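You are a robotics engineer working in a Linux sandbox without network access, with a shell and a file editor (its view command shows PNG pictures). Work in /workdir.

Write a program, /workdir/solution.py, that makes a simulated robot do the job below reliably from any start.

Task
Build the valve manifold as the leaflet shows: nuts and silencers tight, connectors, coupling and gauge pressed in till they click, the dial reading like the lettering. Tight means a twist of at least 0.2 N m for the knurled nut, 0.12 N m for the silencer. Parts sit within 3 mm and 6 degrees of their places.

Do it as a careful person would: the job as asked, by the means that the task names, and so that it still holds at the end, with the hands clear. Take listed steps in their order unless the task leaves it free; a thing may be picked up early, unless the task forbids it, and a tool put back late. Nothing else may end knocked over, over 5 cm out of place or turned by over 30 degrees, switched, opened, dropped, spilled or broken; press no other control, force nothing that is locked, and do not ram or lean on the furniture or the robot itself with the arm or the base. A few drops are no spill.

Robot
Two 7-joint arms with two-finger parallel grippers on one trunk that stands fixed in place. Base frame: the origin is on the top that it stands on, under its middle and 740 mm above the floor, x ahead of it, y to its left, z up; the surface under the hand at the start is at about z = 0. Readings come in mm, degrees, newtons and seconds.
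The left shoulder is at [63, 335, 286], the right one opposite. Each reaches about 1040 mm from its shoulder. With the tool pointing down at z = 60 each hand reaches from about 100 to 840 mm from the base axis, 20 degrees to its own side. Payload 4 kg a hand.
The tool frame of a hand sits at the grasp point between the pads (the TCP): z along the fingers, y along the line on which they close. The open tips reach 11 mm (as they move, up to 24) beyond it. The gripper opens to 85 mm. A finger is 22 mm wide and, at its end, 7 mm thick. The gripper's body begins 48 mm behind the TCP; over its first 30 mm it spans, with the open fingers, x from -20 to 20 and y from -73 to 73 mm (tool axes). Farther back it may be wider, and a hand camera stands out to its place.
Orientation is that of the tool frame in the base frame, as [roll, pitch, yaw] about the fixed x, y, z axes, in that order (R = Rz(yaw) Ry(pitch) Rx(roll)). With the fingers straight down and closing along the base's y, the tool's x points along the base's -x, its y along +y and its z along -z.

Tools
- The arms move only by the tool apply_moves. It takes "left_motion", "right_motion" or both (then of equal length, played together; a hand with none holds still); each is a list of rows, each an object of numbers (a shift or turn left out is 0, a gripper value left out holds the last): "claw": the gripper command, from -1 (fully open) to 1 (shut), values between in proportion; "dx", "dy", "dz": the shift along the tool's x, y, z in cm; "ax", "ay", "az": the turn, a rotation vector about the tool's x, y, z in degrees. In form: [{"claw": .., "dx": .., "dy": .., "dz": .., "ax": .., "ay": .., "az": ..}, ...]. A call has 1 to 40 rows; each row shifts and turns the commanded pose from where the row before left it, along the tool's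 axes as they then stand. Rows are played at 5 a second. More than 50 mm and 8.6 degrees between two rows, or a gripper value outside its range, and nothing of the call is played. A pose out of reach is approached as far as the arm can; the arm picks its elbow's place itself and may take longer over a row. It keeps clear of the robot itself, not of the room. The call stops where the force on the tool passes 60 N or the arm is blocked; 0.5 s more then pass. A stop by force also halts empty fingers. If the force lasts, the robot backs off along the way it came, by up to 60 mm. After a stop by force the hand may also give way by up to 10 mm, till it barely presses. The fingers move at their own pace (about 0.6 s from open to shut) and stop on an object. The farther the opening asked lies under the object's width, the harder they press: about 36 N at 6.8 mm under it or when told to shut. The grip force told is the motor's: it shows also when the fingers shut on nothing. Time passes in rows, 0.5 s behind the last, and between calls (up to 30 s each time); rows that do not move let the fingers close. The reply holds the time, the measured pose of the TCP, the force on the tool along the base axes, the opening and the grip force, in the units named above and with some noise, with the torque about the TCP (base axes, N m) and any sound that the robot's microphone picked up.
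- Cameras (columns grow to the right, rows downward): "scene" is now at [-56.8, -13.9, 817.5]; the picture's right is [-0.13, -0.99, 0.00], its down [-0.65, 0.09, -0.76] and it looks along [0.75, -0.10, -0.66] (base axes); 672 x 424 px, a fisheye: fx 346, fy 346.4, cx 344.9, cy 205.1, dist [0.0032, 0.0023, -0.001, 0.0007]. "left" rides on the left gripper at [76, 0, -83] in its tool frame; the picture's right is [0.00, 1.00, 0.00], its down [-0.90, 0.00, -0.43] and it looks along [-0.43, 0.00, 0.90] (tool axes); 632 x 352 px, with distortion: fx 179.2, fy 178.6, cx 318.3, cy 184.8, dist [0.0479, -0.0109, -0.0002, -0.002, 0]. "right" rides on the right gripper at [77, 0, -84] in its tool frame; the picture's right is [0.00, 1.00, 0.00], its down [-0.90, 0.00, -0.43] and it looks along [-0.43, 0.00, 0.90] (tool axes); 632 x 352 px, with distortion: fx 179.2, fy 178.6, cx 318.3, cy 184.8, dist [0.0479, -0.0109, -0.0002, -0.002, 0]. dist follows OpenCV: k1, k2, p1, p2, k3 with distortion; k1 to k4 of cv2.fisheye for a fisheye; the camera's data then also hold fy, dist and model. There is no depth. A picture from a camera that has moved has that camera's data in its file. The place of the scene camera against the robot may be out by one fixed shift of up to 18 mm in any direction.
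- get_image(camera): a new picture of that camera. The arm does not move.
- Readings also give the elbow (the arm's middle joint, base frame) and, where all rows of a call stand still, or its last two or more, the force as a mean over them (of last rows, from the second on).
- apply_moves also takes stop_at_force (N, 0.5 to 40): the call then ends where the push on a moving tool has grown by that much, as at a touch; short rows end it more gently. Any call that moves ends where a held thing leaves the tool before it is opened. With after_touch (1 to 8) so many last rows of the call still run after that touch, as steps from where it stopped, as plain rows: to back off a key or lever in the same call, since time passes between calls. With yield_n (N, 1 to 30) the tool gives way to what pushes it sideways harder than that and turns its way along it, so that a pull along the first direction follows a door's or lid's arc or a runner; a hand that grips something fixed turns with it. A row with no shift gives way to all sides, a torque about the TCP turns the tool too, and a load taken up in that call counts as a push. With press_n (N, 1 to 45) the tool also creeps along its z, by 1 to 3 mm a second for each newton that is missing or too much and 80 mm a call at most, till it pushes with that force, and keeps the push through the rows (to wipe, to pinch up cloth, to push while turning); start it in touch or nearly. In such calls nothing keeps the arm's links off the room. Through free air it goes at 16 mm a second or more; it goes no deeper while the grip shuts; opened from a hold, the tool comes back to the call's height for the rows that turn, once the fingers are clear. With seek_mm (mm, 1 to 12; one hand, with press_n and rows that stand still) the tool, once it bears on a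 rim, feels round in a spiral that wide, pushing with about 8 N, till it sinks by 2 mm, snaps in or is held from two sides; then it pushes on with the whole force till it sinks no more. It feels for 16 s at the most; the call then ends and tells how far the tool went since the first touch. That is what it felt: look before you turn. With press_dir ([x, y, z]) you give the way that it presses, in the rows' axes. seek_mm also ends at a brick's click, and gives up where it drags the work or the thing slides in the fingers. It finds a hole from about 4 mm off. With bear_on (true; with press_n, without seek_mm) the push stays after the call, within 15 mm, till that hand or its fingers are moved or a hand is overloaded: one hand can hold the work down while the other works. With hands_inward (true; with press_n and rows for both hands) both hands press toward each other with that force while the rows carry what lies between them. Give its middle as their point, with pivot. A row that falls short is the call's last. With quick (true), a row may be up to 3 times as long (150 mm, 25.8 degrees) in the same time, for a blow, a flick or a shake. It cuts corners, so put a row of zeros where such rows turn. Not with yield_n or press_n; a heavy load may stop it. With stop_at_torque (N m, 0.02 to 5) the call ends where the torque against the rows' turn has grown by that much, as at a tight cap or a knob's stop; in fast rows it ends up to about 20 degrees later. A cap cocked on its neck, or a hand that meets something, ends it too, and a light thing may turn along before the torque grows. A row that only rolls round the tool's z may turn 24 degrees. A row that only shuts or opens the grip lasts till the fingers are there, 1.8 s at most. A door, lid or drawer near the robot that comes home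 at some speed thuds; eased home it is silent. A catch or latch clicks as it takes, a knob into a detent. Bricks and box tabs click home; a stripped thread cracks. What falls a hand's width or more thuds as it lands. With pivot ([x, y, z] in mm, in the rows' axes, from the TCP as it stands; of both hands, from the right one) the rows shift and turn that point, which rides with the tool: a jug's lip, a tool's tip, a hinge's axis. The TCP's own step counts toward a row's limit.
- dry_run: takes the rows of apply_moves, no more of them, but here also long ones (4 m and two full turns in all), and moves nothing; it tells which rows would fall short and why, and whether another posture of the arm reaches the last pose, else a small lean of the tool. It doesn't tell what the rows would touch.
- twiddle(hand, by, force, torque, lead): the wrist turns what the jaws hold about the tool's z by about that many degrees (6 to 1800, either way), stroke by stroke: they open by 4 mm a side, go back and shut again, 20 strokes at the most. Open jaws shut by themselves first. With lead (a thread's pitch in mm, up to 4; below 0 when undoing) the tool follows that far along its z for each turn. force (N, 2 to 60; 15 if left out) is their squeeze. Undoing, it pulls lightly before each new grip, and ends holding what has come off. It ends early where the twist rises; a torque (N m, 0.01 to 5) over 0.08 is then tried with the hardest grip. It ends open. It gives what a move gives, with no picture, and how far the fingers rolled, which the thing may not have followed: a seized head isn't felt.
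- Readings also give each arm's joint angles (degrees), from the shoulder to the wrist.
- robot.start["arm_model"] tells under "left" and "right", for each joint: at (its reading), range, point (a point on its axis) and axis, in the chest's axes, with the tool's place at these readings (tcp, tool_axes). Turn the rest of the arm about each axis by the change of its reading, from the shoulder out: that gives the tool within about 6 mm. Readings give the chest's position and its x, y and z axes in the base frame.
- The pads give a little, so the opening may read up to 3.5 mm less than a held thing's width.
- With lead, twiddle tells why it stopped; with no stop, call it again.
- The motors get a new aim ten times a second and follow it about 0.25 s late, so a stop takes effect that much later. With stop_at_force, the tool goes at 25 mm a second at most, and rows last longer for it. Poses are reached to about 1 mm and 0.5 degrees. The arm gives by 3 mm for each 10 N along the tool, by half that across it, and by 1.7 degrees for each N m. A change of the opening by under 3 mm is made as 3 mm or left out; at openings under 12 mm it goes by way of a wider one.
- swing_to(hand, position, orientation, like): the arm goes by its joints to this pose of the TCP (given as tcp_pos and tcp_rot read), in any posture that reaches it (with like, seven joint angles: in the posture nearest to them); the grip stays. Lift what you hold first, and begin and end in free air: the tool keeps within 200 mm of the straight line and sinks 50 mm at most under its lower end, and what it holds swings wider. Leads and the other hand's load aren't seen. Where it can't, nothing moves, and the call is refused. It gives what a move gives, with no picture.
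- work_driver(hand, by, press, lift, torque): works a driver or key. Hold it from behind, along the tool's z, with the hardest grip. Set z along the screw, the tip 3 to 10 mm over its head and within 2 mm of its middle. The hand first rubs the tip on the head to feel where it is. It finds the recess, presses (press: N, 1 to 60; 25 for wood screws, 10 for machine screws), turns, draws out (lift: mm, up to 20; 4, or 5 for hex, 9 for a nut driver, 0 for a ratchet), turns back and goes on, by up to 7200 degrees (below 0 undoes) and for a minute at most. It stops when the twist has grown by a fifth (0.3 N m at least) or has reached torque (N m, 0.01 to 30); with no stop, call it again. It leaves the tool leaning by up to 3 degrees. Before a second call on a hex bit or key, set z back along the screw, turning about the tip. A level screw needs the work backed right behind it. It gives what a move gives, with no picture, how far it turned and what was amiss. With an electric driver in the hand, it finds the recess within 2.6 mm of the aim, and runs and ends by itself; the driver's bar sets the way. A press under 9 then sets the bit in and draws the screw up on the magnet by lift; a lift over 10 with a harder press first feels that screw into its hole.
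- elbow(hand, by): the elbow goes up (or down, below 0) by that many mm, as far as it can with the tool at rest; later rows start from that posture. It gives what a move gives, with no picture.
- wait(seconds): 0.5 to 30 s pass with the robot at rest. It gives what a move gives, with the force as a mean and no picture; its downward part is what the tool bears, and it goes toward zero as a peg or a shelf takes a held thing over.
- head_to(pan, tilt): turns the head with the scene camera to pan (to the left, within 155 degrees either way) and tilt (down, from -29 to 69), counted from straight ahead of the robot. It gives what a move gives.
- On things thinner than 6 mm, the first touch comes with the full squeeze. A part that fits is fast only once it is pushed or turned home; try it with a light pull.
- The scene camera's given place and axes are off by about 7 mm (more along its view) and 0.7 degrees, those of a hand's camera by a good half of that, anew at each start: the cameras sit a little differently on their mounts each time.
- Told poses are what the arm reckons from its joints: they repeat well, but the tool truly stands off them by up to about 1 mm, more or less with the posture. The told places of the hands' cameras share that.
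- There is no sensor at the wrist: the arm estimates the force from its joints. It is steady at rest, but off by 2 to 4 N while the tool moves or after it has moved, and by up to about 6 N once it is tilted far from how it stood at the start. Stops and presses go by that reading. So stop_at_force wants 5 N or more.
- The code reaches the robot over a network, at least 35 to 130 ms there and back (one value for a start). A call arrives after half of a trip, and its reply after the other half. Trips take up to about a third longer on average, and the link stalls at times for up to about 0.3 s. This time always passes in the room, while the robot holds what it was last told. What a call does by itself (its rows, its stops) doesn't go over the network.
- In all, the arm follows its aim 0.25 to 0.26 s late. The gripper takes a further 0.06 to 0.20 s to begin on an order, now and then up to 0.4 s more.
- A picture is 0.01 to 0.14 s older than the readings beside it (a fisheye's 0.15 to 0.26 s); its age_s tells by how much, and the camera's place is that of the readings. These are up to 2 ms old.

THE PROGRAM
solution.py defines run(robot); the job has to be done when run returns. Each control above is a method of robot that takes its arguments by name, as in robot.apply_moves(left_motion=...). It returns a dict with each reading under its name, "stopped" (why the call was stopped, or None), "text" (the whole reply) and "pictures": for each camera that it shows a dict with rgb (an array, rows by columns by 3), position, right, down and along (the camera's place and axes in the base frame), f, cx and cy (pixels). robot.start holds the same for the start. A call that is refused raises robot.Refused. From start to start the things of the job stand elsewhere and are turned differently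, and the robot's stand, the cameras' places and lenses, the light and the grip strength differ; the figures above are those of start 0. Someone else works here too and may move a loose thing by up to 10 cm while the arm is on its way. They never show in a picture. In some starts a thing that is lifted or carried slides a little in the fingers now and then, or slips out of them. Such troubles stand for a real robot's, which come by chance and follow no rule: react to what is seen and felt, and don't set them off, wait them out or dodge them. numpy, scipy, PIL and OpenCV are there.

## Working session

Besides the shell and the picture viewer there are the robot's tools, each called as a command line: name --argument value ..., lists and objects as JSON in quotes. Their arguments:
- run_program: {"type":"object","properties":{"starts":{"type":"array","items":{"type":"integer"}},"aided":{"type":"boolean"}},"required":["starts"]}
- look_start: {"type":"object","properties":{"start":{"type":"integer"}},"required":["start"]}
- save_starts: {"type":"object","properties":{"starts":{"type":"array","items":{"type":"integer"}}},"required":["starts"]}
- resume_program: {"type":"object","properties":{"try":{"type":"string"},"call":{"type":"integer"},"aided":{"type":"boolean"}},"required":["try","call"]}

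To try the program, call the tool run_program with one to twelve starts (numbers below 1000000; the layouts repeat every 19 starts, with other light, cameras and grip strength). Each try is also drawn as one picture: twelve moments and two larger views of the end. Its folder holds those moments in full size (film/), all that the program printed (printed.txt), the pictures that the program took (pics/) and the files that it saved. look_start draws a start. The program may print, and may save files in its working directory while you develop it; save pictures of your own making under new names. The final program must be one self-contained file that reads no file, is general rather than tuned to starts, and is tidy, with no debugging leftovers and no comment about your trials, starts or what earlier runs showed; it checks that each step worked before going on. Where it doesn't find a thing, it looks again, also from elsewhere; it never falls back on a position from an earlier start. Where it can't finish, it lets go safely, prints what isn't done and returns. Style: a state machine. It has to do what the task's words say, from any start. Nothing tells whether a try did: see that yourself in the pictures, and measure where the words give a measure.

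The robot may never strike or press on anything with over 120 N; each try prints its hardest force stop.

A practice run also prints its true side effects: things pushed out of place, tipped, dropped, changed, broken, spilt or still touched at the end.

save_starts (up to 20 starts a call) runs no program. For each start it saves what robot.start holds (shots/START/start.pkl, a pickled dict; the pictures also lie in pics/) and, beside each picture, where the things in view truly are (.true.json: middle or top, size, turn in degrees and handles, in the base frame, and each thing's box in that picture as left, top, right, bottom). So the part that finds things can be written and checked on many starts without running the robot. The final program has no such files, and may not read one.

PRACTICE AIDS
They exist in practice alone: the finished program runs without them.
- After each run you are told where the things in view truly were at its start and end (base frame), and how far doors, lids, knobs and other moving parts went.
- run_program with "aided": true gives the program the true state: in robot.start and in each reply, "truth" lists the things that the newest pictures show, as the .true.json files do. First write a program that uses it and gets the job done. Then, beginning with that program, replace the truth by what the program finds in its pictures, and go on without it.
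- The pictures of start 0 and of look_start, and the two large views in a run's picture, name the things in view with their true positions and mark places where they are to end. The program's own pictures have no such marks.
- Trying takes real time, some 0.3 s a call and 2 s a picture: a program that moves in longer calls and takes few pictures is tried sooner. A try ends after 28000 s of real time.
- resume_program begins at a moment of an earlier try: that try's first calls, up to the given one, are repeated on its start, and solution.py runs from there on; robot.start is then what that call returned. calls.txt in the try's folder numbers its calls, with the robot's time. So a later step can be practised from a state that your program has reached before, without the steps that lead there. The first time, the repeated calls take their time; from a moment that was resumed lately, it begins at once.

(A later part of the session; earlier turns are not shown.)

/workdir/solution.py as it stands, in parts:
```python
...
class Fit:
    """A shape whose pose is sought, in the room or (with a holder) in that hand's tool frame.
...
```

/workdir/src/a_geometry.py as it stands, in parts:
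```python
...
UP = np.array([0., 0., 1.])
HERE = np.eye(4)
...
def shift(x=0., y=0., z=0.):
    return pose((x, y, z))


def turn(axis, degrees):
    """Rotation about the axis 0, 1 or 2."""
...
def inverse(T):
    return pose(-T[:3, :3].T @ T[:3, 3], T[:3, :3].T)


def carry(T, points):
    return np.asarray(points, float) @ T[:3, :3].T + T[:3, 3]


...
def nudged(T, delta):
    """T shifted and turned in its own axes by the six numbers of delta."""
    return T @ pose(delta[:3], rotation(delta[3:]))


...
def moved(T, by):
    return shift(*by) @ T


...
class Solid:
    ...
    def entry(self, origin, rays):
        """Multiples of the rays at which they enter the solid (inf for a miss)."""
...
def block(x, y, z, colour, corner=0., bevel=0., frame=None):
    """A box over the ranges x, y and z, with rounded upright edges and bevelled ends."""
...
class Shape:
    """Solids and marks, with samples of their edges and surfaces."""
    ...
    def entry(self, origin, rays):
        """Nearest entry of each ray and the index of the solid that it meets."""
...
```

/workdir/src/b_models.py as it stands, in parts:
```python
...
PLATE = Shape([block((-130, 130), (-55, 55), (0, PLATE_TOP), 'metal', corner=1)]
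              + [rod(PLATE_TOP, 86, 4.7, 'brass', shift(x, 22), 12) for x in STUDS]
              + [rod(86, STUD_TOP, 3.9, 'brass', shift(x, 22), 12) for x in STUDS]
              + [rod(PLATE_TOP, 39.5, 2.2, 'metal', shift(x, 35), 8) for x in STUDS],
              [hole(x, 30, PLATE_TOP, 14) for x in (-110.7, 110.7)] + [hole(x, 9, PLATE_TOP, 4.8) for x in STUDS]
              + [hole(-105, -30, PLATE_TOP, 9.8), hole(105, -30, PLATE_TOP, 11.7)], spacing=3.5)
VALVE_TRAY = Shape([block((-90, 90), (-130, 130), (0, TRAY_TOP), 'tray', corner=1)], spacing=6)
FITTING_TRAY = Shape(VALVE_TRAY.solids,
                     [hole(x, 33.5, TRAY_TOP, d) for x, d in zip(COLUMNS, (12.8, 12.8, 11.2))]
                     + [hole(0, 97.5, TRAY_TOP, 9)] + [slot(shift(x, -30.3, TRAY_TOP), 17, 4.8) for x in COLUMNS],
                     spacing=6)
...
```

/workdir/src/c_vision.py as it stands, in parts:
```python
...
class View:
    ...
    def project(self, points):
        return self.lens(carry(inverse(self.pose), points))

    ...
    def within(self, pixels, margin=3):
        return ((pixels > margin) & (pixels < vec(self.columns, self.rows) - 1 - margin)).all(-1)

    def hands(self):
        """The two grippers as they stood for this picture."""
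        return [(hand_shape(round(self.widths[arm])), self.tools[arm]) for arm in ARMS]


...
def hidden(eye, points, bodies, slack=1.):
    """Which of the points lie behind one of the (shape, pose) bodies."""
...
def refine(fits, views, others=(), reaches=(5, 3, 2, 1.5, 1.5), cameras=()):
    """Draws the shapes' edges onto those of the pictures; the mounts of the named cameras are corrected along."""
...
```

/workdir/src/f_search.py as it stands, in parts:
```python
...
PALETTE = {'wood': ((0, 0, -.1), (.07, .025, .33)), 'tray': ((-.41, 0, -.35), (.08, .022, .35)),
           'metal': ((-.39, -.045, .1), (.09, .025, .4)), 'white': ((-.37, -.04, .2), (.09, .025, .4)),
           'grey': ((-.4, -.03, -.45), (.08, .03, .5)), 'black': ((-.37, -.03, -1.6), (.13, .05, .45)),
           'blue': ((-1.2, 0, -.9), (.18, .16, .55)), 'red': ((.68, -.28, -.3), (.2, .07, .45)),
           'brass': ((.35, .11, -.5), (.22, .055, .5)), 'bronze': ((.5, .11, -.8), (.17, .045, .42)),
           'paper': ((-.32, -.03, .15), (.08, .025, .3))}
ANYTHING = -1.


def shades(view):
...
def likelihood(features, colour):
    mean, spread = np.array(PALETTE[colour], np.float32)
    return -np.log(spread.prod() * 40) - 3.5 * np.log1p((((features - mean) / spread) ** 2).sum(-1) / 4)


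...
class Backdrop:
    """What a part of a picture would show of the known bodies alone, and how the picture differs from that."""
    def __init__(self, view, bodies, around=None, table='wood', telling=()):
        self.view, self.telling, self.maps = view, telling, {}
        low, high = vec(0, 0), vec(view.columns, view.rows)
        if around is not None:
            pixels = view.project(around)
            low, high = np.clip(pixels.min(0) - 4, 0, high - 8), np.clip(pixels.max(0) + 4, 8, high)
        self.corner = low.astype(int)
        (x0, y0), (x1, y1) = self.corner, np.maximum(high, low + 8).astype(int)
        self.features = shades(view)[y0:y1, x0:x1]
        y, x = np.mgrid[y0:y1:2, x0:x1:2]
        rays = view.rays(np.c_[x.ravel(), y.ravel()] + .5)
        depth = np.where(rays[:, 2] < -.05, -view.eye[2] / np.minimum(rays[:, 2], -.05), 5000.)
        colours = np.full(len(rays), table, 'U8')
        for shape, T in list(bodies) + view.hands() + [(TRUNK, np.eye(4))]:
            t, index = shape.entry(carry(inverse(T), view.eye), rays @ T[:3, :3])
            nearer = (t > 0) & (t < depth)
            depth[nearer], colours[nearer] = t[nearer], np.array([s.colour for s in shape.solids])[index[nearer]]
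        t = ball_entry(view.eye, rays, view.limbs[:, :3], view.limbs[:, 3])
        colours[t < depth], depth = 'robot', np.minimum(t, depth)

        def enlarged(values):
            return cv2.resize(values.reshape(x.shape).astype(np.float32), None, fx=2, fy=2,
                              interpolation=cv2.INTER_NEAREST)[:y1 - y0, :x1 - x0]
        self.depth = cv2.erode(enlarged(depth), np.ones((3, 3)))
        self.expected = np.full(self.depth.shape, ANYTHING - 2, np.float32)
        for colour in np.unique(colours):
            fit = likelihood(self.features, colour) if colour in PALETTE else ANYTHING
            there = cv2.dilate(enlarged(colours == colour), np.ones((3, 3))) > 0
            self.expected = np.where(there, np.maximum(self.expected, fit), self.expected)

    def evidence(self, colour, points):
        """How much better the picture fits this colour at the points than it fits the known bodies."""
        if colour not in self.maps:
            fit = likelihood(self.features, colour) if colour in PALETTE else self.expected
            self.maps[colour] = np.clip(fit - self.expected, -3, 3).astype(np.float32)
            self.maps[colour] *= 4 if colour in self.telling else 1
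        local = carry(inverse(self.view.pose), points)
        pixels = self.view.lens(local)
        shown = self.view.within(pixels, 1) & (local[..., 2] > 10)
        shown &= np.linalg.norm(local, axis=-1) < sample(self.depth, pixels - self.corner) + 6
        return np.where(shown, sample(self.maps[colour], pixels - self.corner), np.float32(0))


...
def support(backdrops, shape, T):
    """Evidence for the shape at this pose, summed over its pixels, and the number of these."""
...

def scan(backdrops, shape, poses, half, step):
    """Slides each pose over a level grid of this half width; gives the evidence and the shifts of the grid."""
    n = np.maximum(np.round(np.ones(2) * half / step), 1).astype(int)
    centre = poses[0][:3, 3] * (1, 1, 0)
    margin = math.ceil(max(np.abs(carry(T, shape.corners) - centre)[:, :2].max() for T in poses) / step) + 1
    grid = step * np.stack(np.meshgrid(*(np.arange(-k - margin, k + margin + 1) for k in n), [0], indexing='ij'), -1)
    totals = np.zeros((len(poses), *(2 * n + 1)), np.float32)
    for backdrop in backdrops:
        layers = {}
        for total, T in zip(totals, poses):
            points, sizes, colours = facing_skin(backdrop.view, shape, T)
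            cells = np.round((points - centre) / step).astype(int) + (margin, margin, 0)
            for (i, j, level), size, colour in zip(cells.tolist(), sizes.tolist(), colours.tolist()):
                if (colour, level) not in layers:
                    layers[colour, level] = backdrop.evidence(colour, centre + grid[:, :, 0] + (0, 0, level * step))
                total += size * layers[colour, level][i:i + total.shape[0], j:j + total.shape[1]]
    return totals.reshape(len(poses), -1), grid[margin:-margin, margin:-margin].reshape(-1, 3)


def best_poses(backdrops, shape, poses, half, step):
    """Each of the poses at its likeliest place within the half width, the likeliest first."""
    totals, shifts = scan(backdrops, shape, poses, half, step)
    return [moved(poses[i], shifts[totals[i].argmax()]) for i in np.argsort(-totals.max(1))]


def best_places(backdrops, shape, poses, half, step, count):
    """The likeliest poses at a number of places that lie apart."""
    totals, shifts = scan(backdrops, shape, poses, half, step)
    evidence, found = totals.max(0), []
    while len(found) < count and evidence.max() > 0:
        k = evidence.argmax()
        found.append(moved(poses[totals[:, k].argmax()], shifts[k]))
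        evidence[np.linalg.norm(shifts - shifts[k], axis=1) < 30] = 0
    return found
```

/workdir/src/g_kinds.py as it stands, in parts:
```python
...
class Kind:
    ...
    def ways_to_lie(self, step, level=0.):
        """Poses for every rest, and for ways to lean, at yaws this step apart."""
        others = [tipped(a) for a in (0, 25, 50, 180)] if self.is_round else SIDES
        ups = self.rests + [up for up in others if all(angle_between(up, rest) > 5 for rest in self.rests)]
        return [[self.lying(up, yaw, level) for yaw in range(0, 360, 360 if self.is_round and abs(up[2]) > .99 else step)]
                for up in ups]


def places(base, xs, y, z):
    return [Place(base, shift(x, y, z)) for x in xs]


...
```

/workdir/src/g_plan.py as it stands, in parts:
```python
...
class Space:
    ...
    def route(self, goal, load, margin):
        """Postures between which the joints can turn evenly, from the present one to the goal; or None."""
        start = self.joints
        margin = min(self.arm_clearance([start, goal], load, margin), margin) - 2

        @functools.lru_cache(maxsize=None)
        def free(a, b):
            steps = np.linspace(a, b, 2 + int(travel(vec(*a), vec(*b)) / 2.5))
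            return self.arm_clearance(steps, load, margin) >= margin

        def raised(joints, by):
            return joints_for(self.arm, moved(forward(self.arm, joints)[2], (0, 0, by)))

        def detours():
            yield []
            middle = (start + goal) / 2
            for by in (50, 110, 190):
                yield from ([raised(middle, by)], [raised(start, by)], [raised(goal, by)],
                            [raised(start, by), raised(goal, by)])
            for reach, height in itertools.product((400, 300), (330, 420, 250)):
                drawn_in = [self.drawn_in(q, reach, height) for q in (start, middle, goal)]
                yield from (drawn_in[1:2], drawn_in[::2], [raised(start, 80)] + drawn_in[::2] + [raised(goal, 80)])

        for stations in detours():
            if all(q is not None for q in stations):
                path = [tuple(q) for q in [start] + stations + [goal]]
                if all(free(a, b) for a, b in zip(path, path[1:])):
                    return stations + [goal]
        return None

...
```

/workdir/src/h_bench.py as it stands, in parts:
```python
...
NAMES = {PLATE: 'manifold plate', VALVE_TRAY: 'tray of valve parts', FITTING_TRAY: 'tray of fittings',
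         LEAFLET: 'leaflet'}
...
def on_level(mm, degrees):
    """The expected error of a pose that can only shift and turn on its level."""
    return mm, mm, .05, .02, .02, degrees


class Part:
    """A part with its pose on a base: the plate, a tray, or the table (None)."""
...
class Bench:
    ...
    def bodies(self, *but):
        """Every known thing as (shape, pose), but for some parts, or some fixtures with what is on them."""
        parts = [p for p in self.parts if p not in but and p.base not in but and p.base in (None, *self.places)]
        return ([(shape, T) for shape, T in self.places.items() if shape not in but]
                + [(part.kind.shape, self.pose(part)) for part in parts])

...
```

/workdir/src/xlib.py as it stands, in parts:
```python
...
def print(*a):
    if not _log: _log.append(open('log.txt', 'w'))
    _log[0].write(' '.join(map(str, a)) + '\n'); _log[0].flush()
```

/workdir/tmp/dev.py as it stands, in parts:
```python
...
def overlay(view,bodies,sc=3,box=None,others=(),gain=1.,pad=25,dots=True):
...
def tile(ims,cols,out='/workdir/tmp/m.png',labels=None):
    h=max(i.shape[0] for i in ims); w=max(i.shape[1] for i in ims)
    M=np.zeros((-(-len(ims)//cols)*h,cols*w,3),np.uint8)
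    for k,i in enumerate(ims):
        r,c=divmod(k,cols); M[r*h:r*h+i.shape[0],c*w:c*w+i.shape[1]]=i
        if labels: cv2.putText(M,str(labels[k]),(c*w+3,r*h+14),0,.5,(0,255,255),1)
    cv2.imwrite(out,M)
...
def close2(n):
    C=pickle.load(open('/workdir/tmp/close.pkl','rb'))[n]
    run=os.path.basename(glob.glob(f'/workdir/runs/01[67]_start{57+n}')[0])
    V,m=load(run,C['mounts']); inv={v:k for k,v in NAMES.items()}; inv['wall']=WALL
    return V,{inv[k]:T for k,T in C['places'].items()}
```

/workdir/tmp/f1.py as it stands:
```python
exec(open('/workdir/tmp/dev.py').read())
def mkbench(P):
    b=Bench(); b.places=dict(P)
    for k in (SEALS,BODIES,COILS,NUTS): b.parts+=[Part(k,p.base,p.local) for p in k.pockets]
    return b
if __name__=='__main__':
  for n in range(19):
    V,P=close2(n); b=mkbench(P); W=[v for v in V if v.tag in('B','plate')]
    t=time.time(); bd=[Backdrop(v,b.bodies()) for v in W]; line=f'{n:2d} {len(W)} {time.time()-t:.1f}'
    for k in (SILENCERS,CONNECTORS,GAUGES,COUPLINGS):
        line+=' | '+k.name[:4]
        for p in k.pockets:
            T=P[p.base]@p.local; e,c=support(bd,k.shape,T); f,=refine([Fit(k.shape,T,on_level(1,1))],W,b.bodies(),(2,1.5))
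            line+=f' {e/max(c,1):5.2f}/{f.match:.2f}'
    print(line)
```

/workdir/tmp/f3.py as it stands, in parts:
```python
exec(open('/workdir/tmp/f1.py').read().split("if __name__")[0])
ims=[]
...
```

View /workdir/tmp/m.png

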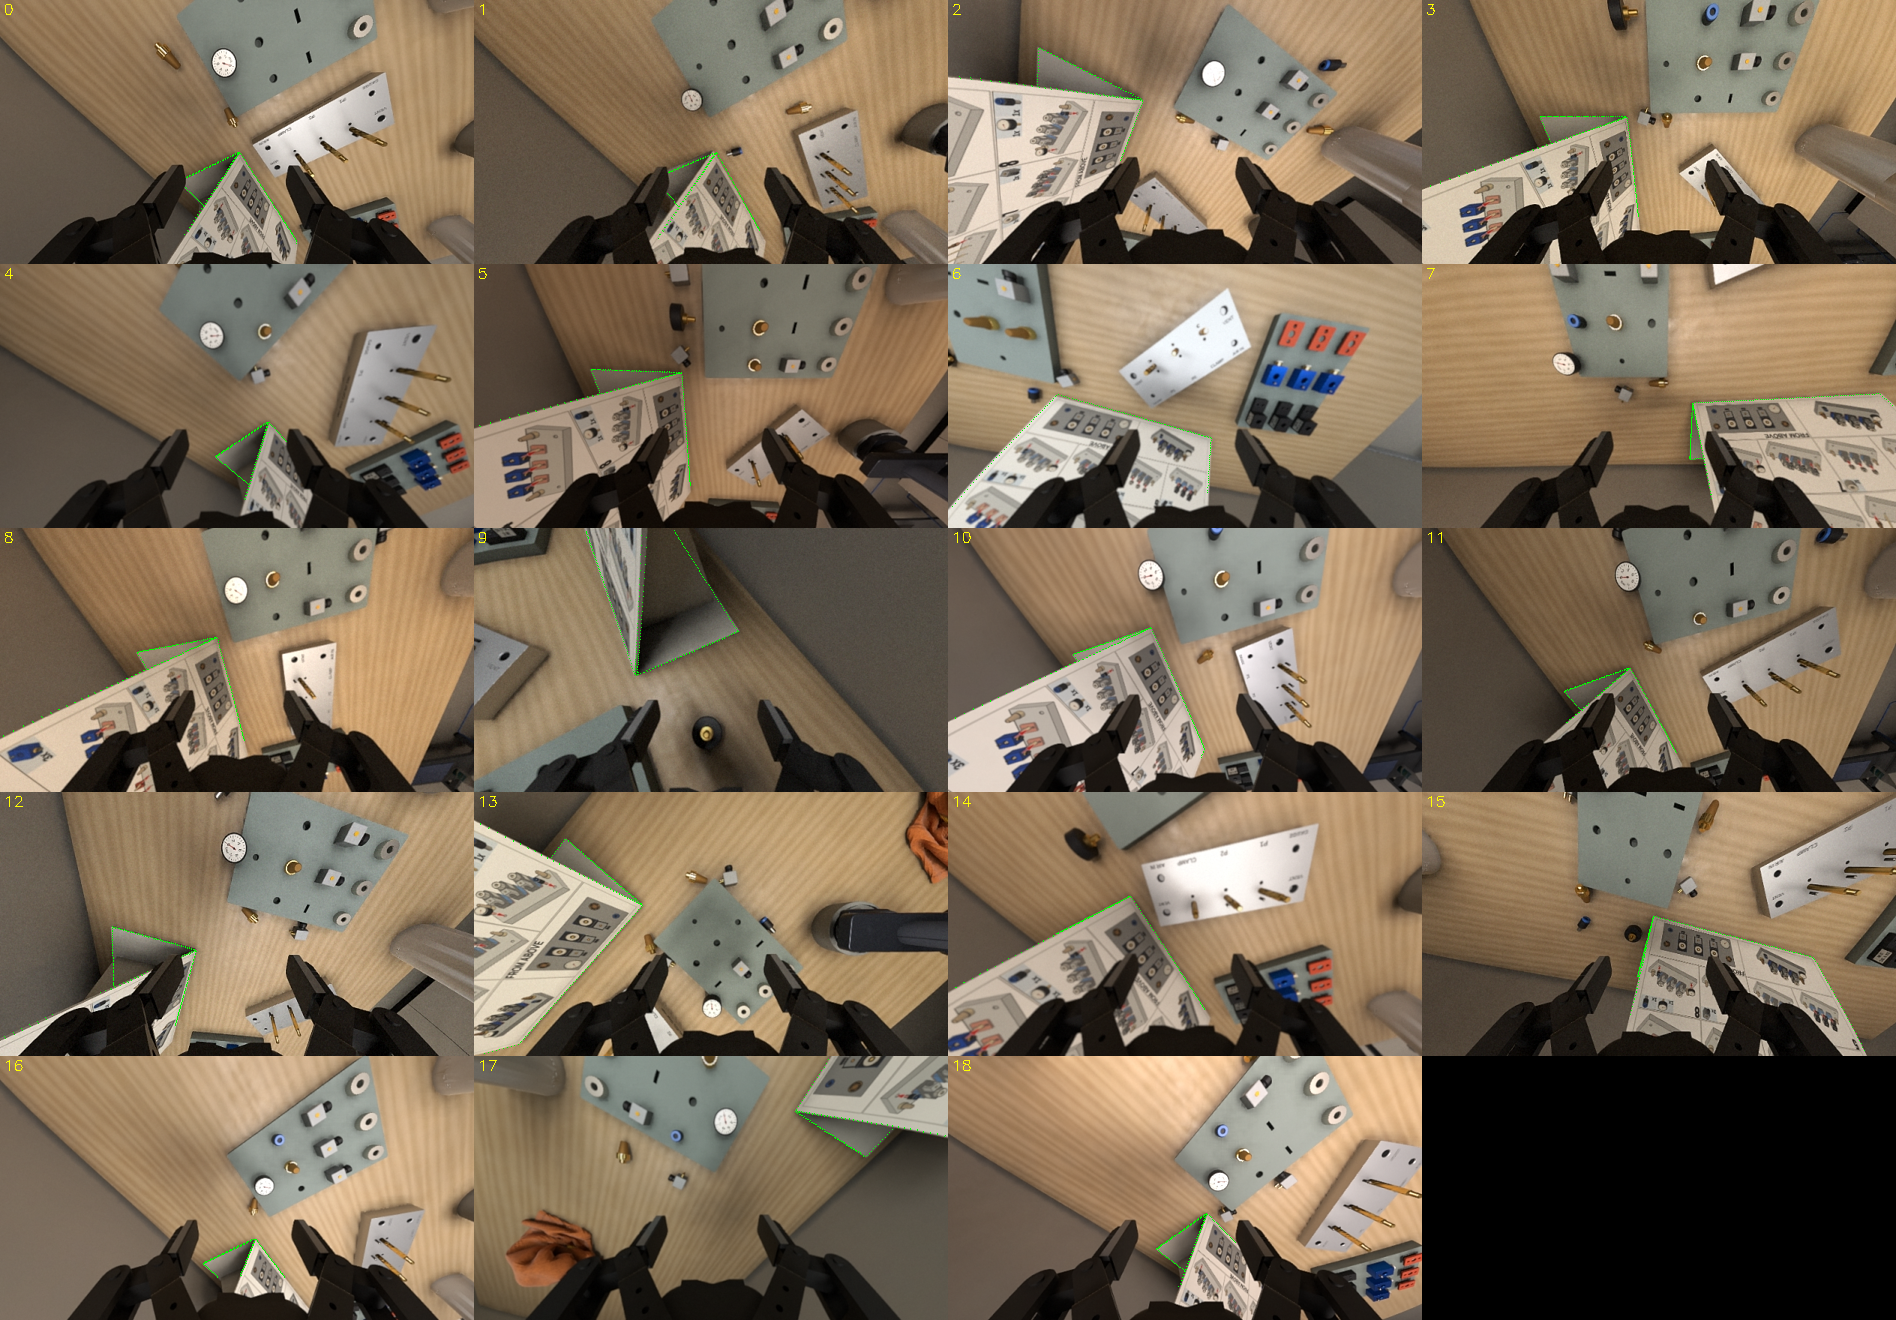

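```bash
cd /workdir; cp tmp/close_b.pkl tmp/close.pkl; python - <<'EOF'
p='src/f_search.py'; s=open(p).read()
s=s.replace('''        for colour in np.unique(colours):
            fit = likelihood(self.features, colour) if colour in PALETTE else ANYTHING
            there = cv2.dilate(enlarged(colours == colour), np.ones((3, 3))) > 0
            self.expected = np.where(there, np.maximum(self.expected, fit), self.expected)
''','''        for colour in np.unique(colours):
            there = cv2.dilate(enlarged(colours == colour), np.ones((3, 3))) > 0
            fit = likelihood(self.features, colour) if colour in PALETTE else ANYTHING
            self.expected = np.where(there, np.maximum(self.expected, fit), self.expected)
        self.telling_nothing = cv2.dilate(enlarged(np.isin(colours, MOTLEY)), np.ones((5, 5))) > 0
        self.maps['known'] = np.clip(self.expected - ANYTHING, -2, 0).astype(np.float32)
''')
s=s.replace('''            self.maps[colour] *= 4 if colour in self.telling else 1
''','''            self.maps[colour] *= 4 if colour in self.telling else 1
            self.maps[colour][self.telling_nothing] = np.minimum(self.maps[colour][self.telling_nothing], 0)
''')
s=s.replace("ANYTHING = -1.\n","ANYTHING = -1.\nMOTLEY = ('paper', 'robot', 'hand', 'wall')\n")
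s=s.replace('''def best_places(backdrops, shape, poses, half, step, count):
    """The likeliest poses at a number of places that lie apart."""
    totals, shifts = scan(backdrops, shape, poses, half, step)
    evidence, found = totals.max(0), []
''','''@functools.lru_cache(maxsize=None)
def surround(shape):
    """A ring of ground about a shape; where a part lies by itself, that shows nothing strange."""
    return Shape([block((-5, 5), (-5, 5), (-1, 0), 'known', frame=turn(2, a) @ shift(shape.radius + 10))
                  for a in range(0, 360, 20)], spacing=8)


def best_places(backdrops, shape, poses, half, step, count):
    """The likeliest poses at a number of places that lie apart."""
    totals, shifts = scan(backdrops, shape, poses, half, step)
    ring = shift(*carry(poses[0], shape.middle)[:2], carry(poses[0], shape.corners)[:, 2].min())
    evidence, found = totals.max(0) + scan(backdrops, surround(shape), [ring], half, step)[0][0], []
''')
s=s.replace('''def scan(backdrops, shape, poses, half, step):
    """Slides each pose over a level grid of this half width; gives the evidence and the shifts of the grid."""''','''def climb(merit, T, centre, steps):
    """Shifts and turns a pose about a point of its shape for as long as its merit grows."""
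    best = merit(T)
    for mm, degrees in steps:
        moves = [shift(*centre) @ nudged(HERE, sign * move) @ shift(*-centre)
                 for move in np.diag([mm] * 3 + [degrees] * 3) for sign in (1, -1)]
        for _ in range(3):
            before = best
            for move in moves:
                value = merit(T @ move)
                if value > best:
                    best, T = value, T @ move
            if best == before:
                break
    return T


def scan(backdrops, shape, poses, half, step):
    """Slides each pose over a level grid of this half width; gives the evidence and the shifts of the grid."""''')
open(p,'w').write(s)
EOF
cat > tmp/f2.py <<'EOF'
exec(open('/workdir/tmp/f1.py').read().split("if __name__")[0])
def cube(point,half): return point+half*np.array(list(itertools.product((-1,1),repeat=3)))
def level_at(b,point):
    t=[shape.solids[0].entry(carry(inverse(T),(*point[:2],500)),-UP[None])[0] for shape,T in b.places.items() if shape in (PLATE,VALVE_TRAY,FITTING_TRAY)]
    return max(500-min(t),0)
def identify(b,kind,views,point,others):
    views=[v for v in views if v.within(v.project(point[None]),10)[0] and not hidden(v.eye,point[None]+(0,0,8),others+v.hands())[0]]
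    views=sorted(views,key=lambda v:np.linalg.norm(v.eye-point))[:4]
    if not views: return []
    bd=[Backdrop(v,others,cube(point,70)) for v in views]
    out=[]
    for level in {0,level_at(b,point)}:
      for poses in kind.ways_to_lie(15,level):
        poses=[moved(T,(*point[:2],0)) for T in poses]
        for T in best_poses(bd,kind.shape,poses,14,2)[:1]:
            f,=refine([Fit(kind.shape,T,on_level(3,8))],views,others,(3,2,1.5,1.5))
            e,c=support(bd,kind.shape,f.pose); out.append((e,c,f.match,f.seen,f.pose,support(bd,surround(kind.shape),shift(*carry(f.pose,kind.shape.middle)[:2],level))[0]))
    return sorted(out,key=lambda o:-o[0]),views
if __name__=='__main__':
  ims=[];lab=[];keep={}
  for n in map(int,sys.argv[2:]):
    V,P=close2(n); b=mkbench(P); W=[v for v in V if v.tag in('B','plate')]
    t=time.time(); bd=[Backdrop(v,b.bodies()) for v in W]; missing=[]
    for k in (CONNECTORS,GAUGES,SILENCERS,COUPLINGS):
        for p in k.pockets:
            T=P[p.base]@p.local; e,c=support(bd,k.shape,T)
            if e/max(c,1)>-.6: b.parts.append(Part(k,p.base,p.local))
            else: missing.append(k)
    for k in dict.fromkeys(missing):
        t=time.time(); bd=[Backdrop(v,b.bodies()) for v in W]
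        poses=[moved(T,(*P[FITTING_TRAY][:2,3],0)) for ps in k.ways_to_lie(45) for T in ps]
        cands=best_places(bd,k.shape,poses,260,4,missing.count(k)+2); t1=time.time()-t; res=[]
        for T in cands:
            r=identify(b,k,W,carry(T,k.shape.middle),b.bodies())
            if r: res.append((r[0][0],r[0],r[1]))
        res.sort(key=lambda r:-r[0][0]/r[0][1]-4*r[0][2])
        for i,(o,alls,views) in enumerate(res[:missing.count(k)+1]):
            print(n,k.name[:5],'*' if i<missing.count(k) else '    ',carry(inverse(P[FITTING_TRAY]),carry(o[4],k.shape.middle)).round(0),' | '.join(f'{a[0]:.0f} {a[0]/max(a[1],1):.2f} m{a[2]:.2f} r{a[5]/max(a[1],1):.1f} up{a[4][2,:3].round(1)}' for a in alls[:2 if i<missing.count(k) and k in (CONNECTORS,GAUGES) else 1]))
            if i<missing.count(k):
                b.parts.append(Part(k,None,o[4])); ims.append(overlay(views[0],[(k.shape,o[4])],190,'auto',pad=8,gain=1.3)); lab.append(f'{n} {k.name}')
    keep[n]=[(KINDS.index(p.kind),NAMES.get(p.base),p.local) for p in b.parts]
  tile(ims,10,labels=lab,out=f'/workdir/tmp/m{sys.argv[1]}.png'); pickle.dump(keep,open(f'/workdir/tmp/parts{sys.argv[1]}.pkl','wb'))
EOF
export OMP_NUM_THREADS=1; python tmp/f2.py a 0 1 2 3 4 5 6 7 8 9 > tmp/oa.txt & python tmp/f2.py b 10 11 12 13 14 15 16 17 18 > tmp/ob.txt; wait; cat tmp/oa.txt tmp/ob.txt | sed 's/-0\. /0 /g; s/  */ /g'; python -c "
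import cv2,numpy as np
a,b=cv2.imread('/workdir/tmp/ma.png'),cv2.imread('/workdir/tmp/mb.png'); cv2.imwrite('/workdir/tmp/m.png',np.vstack([a,b]))"
```

```text
0 conne * [108. 49. 12.] 1954 1.92 m0.73 r-0.1 up[ 1. 0. -0.] | 1932 1.90 m0.66 r-0.0 up[-1. 0. -0.]
0 conne * [ -9. -152. 12.] 2160 1.79 m0.70 r-0.1 up[ 1. 0 -0.] | 2093 1.73 m0.58 r-0.1 up[-1. 0. -0.]
0 silen * [ 58. 180. 11.] 1351 1.82 m0.79 r-0.0 up[0 1. -0.2]
0 silen * [-89. 140. 11.] 1552 1.73 m0.78 r-0.0 up[0 1. -0.2]
0 coupl * [154. -88. 9.] 380 1.33 m0.86 r-0.1 up[0 1. 0.]
1 gauge * [-41. 137. 20.] 3037 2.24 m0.88 r-0.2 up[0 0 1.] | 2710 2.04 m0.58 r-0.1 up[0. 0.4 0.9]
1 silen * [-169. -43. 11.] 1935 1.91 m0.74 r-0.0 up[0 1. -0.2]
1 silen * [104. -63. 11.] 808 1.61 m0.74 r-0.0 up[ 0. 1. -0.2]
1 coupl * [-198. 120. 9.] 490 0.81 m0.82 r-0.0 up[0. 1. 0.]
2 conne * [-114. -4. 12.] 1614 1.54 m0.81 r-0.0 up[ 1. 0 0.] | 1537 1.47 m0.60 r-0.0 up[-1. 0. -0.]
2 silen * [ 25. -179. 11.] 1206 1.69 m0.81 r-0.1 up[ 0. 1. -0.2]
2 silen * [-100. 95. 11.] 1052 1.59 m0.83 r-0.1 up[0 1. -0.2]
2 coupl * [120. -90. 9.] 576 1.16 m0.63 r-0.1 up[0 1. 0.]
3 conne * [-99. 137. 12.] 1682 1.75 m0.83 r-0.4 up[1. 0. 0.] | 1598 1.67 m0.77 r-0.3 up[-1. 0 0.]
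3 gauge * [ 68. 162. 20.] 1132 0.97 m0.82 r-0.1 up[0. 1. 0.] | 366 0.34 m0.36 r-0.1 up[0 0.8 0.6]
3 silen * [-106. 94. 11.] 732 1.25 m0.61 r-0.0 up[ 0. 1. -0.2]
4 conne * [-110. 89. 12.] 2039 1.86 m0.58 r-0.1 up[ 1. 0. -0.] | 2004 1.84 m0.66 r-0.0 up[-1. 0. 0.]
4 conne [ 203. -186. 12.] 41 1.48 m0.35 r-0.0 up[-1. 0. 0.]
4 silen * [103. 40. 11.] 1336 2.04 m0.72 r-0.0 up[0 1. -0.2]
4 coupl * [ -66. -150. 9.] 733 1.18 m0.80 r-0.0 up[0 1. 0.]
5 conne * [ 80. 170. 12.] 1593 1.71 m0.86 r-0.0 up[1. 0. 0.] | 1486 1.61 m0.69 r-0.2 up[-1. 0. 0.]
5 conne * [-48. 171. 12.] 1858 1.73 m0.69 r-0.1 up[ 1. 0 -0.] | 1619 1.50 m0.60 r-0.1 up[-1. 0 -0.]
5 conne [ 15. 178. 12.] 18 0.02 m0.39 r-0.1 up[-1. 0. 0.]
5 gauge * [ 14. 164. 20.] 1186 0.88 m0.71 r-0.1 up[0. 1. 0.] | 315 0.25 m0.32 r-0.1 up[0. 0.8 0.6]
5 coupl * [108. 39. 9.] 471 1.17 m0.84 r-0.1 up[0 1. 0.]
6 conne * [-106. 114. 12.] 2202 1.89 m0.53 r-0.0 up[ 1. 0. -0.] | 2138 1.84 m0.47 r-0.0 up[-1. 0 -0.]
6 conne * [131. -19. 19.] 268 0.56 m0.62 r-0.1 up[0 -1. 0.] | 257 0.51 m0.52 r-0.0 up[-1. 0 -0.]
6 conne [ 3. -380. 19.] 196 1.27 m0.17 r-0.2 up[ 0. 1. -0.]
6 gauge * [ 246. -142. 16.] 68 1.75 m0.44 r-0.5 up[0. 0.8 0.6] | 53 1.28 m0.35 r-0.1 up[0 0.4 0.9]
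6 gauge [135. 134. 16.] 353 0.44 m0.34 r-0.1 up[0 0.8 0.6]
6 coupl * [-31. 182. 9.] 459 0.80 m0.54 r-0.0 up[0 1. 0.]
7 conne * [ 10. 171. 12.] 1492 1.85 m0.84 r-0.0 up[1. 0. 0.] | 1411 1.74 m0.73 r-0.1 up[-1. 0. 0.]
7 conne [102. 112. 19.] 2073 1.98 m0.47 r-0.3 up[0 1. 0.]
7 gauge * [100. 102. 20.] 3422 2.04 m0.55 r-0.2 up[0 0 1.] | 3080 1.88 m0.55 r-0.2 up[0. 0.4 0.9]
7 silen * [-72. 146. 11.] 938 1.30 m0.82 r-0.0 up[0 1. -0.2]
8 conne * [ 23. -142. 12.] 2223 2.09 m0.72 r-0.1 up[-1. 0. -0.] | 2219 2.06 m0.58 r-0.1 up[ 1. 0. -0.]
8 conne [ 14. -374. 19.] 465 1.57 m0.20 r-0.6 up[ 0. 1. -0.]
8 silen * [107. 65. 11.] 971 1.92 m0.79 r-0.4 up[ 0. 1. -0.2]
8 coupl * [103. 112. 9.] 571 1.27 m0.81 r-0.0 up[0. 1. 0.]
9 gauge * [ -1. 212. 20.] 2356 1.43 m0.71 r-0.0 up[0 0 -1.] | -9 -0.01 m0.42 r-0.0 up[ 0. 1. -0.]
10 conne * [ 117. -101. 12.] 2119 2.20 m0.83 r-0.1 up[ 1. 0 0.] | 1998 2.08 m0.72 r-0.1 up[-1. 0. -0.]
10 conne * [135. -51. 12.] 2226 1.95 m0.78 r-0.2 up[ 1. 0. -0.] | 2111 1.86 m0.58 r-0.1 up[-1. 0. -0.]
10 conne [ 31. 151. 19.] 2692 2.54 m0.47 r-0.2 up[0 1. -0.]
10 gauge * [ 33. 141. 20.] 4126 2.37 m0.85 r-0.1 up[0 0 1.] | 3571 2.08 m0.54 r-0.1 up[0. 0.4 0.9]
10 gauge [ 9. -380. 20.] 555 2.10 m0.04 r-0.7 up[0 0 1.]
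10 silen * [-136. 86. 11.] 2146 2.42 m0.82 r-0.0 up[0 1. -0.2]
11 conne * [100. 123. 12.] 1577 1.92 m0.75 r-0.2 up[ 1. 0 -0.] | 1563 1.89 m0.58 r-0.0 up[-1. 0 -0.]
11 conne [ 33. 145. 19.] 2052 2.14 m0.55 r-0.1 up[0 1. 0.]
11 gauge * [ 32. 138. 20.] 3672 2.32 m0.78 r-0.1 up[0 0. 1.] | 3269 2.05 m0.59 r-0.1 up[0. 0.4 0.9]
11 gauge [ -13. -373. 20.] 428 1.59 m0.12 r-0.4 up[0. 0.4 0.9]
11 silen * [-98. 136. 11.] 1476 1.95 m0.78 r-0.1 up[0 1. -0.2]
11 coupl * [ 2. -192. 9.] 761 1.17 m0.87 r-0.1 up[ 0. 1. -0.]
12 conne * [-114. -43. 12.] 1971 1.76 m0.81 r-0.2 up[ 1. 0. -0.] | 1870 1.70 m0.75 r-0.1 up[-1. 0. 0.]
12 conne [ -5. 144. 19.] 2283 2.09 m0.53 r-0.2 up[0 1. 0.]
12 gauge * [ -2. 138. 20.] 3792 2.13 m0.58 r-0.2 up[0 0 1.] | 3154 1.79 m0.53 r-0.1 up[0. 0.4 0.9]
12 gauge [ -10. -373. 20.] 535 0.87 m0.15 r-0.2 up[0. 0.4 0.9]
12 silen * [-107. 75. 11.] 983 1.48 m0.86 r-0.0 up[ 0. 1. -0.2]
12 coupl * [ 75. 170. 9.] 634 1.44 m0.93 r-0.0 up[0 1. -0.]
13 conne * [-112. 78. 12.] 3195 2.09 m0.80 r-0.1 up[ 1. 0. -0.] | 3127 2.10 m0.62 r-0.2 up[-1. 0. -0.]
13 conne * [112. 114. 12.] 1388 1.84 m0.82 r-0.0 up[1. 0. 0.] | 1299 1.70 m0.61 r-0.0 up[-1. 0. -0.]
13 conne [-105. -54. 19.] 2152 1.71 m0.39 r-0.1 up[0. 1. 0.]
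13 gauge * [-98. -50. 20.] 4044 2.12 m0.85 r-0.1 up[0 0. 1.] | 3049 1.62 m0.52 r-0.1 up[0 0.4 0.9]
13 gauge [ 238. -128. 16.] 44 2.32 m0.47 r-1.3 up[0. 0.8 0.6]
13 silen * [ 66. 156. 11.] 1120 1.53 m0.87 r-0.1 up[ 0. 1. -0.2]
13 silen * [-103. 131. 11.] 1685 1.92 m0.66 r-0.0 up[ 0. 1. -0.2]
13 coupl * [101. -19. 9.] 818 1.51 m0.88 r-0.0 up[0 1. 0.]
14 gauge * [-63. 167. 20.] 1277 0.90 m0.38 r-0.1 up[0 1. 0.] | 532 0.41 m0.34 r-0.0 up[0. 0.8 0.6]
14 silen * [133. -27. 11.] 965 1.67 m0.76 r-0.0 up[ 0. 1. -0.2]
14 silen [-61. 177. 11.] 38 0.29 m0.41 r0.0 up[ 0. 1. -0.2]
15 conne * [114. -12. 12.] 1984 2.03 m0.79 r0.0 up[ 1. 0. -0.] | 1922 1.97 m0.68 r-0.0 up[-1. 0 -0.]
15 conne * [-119. 82. 12.] 1724 1.53 m0.83 r-0.0 up[-1. 0. 0.] | 1648 1.46 m0.72 r-0.0 up[ 1. 0. -0.]
15 conne [ 206. -166. 18.] 37 1.89 m0.53 r-0.0 up[0 0 1.]
15 gauge * [-29. 213. 20.] 1077 1.03 m0.82 r-0.1 up[ 0. 0. -1.] | -192 -0.20 m0.47 r-0.3 up[0 0.8 0.6]
15 gauge [ 206. -157. 20.] 39 1.41 m0.34 r-1.5 up[0 0.4 0.9]
15 silen * [-111. -36. 11.] 1739 1.83 m0.84 r-0.0 up[ 0. 1. -0.2]
15 silen * [ 84. 145. 18.] 757 1.16 m0.59 r-0.1 up[0. 0.8 0.6]
15 coupl * [ 86. 220. 9.] 214 0.62 m0.85 r-0.0 up[0. 1. 0.]
16 silen * [-48. 146. 11.] 1011 1.74 m0.85 r-0.1 up[ 0. 1. -0.2]
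17 conne * [-136. 4. 12.] 3128 1.80 m0.76 r-0.0 up[-1. 0. -0.] | 2992 1.71 m0.58 r-0.0 up[ 1. 0. -0.]
17 conne * [145. 63. 12.] 1362 1.63 m0.74 r-0.1 up[-1. 0. -0.] | 1355 1.61 m0.65 r-0.1 up[ 1. 0 -0.]
17 silen * [148. -55. 11.] 937 1.22 m0.84 r-0.0 up[ 0. 1. -0.2]
18 conne * [-90. 140. 12.] 1915 1.91 m0.81 r-0.1 up[ 1. 0. -0.] | 1739 1.74 m0.69 r-0.1 up[-1. 0. -0.]
18 conne * [-113. 7. 12.] 2025 1.66 m0.74 r-0.1 up[ 1. 0. -0.] | 1958 1.60 m0.62 r-0.0 up[-1. 0. -0.]
18 silen * [106. -81. 11.] 881 1.76 m0.85 r-0.1 up[ 0. 1. -0.2]
```

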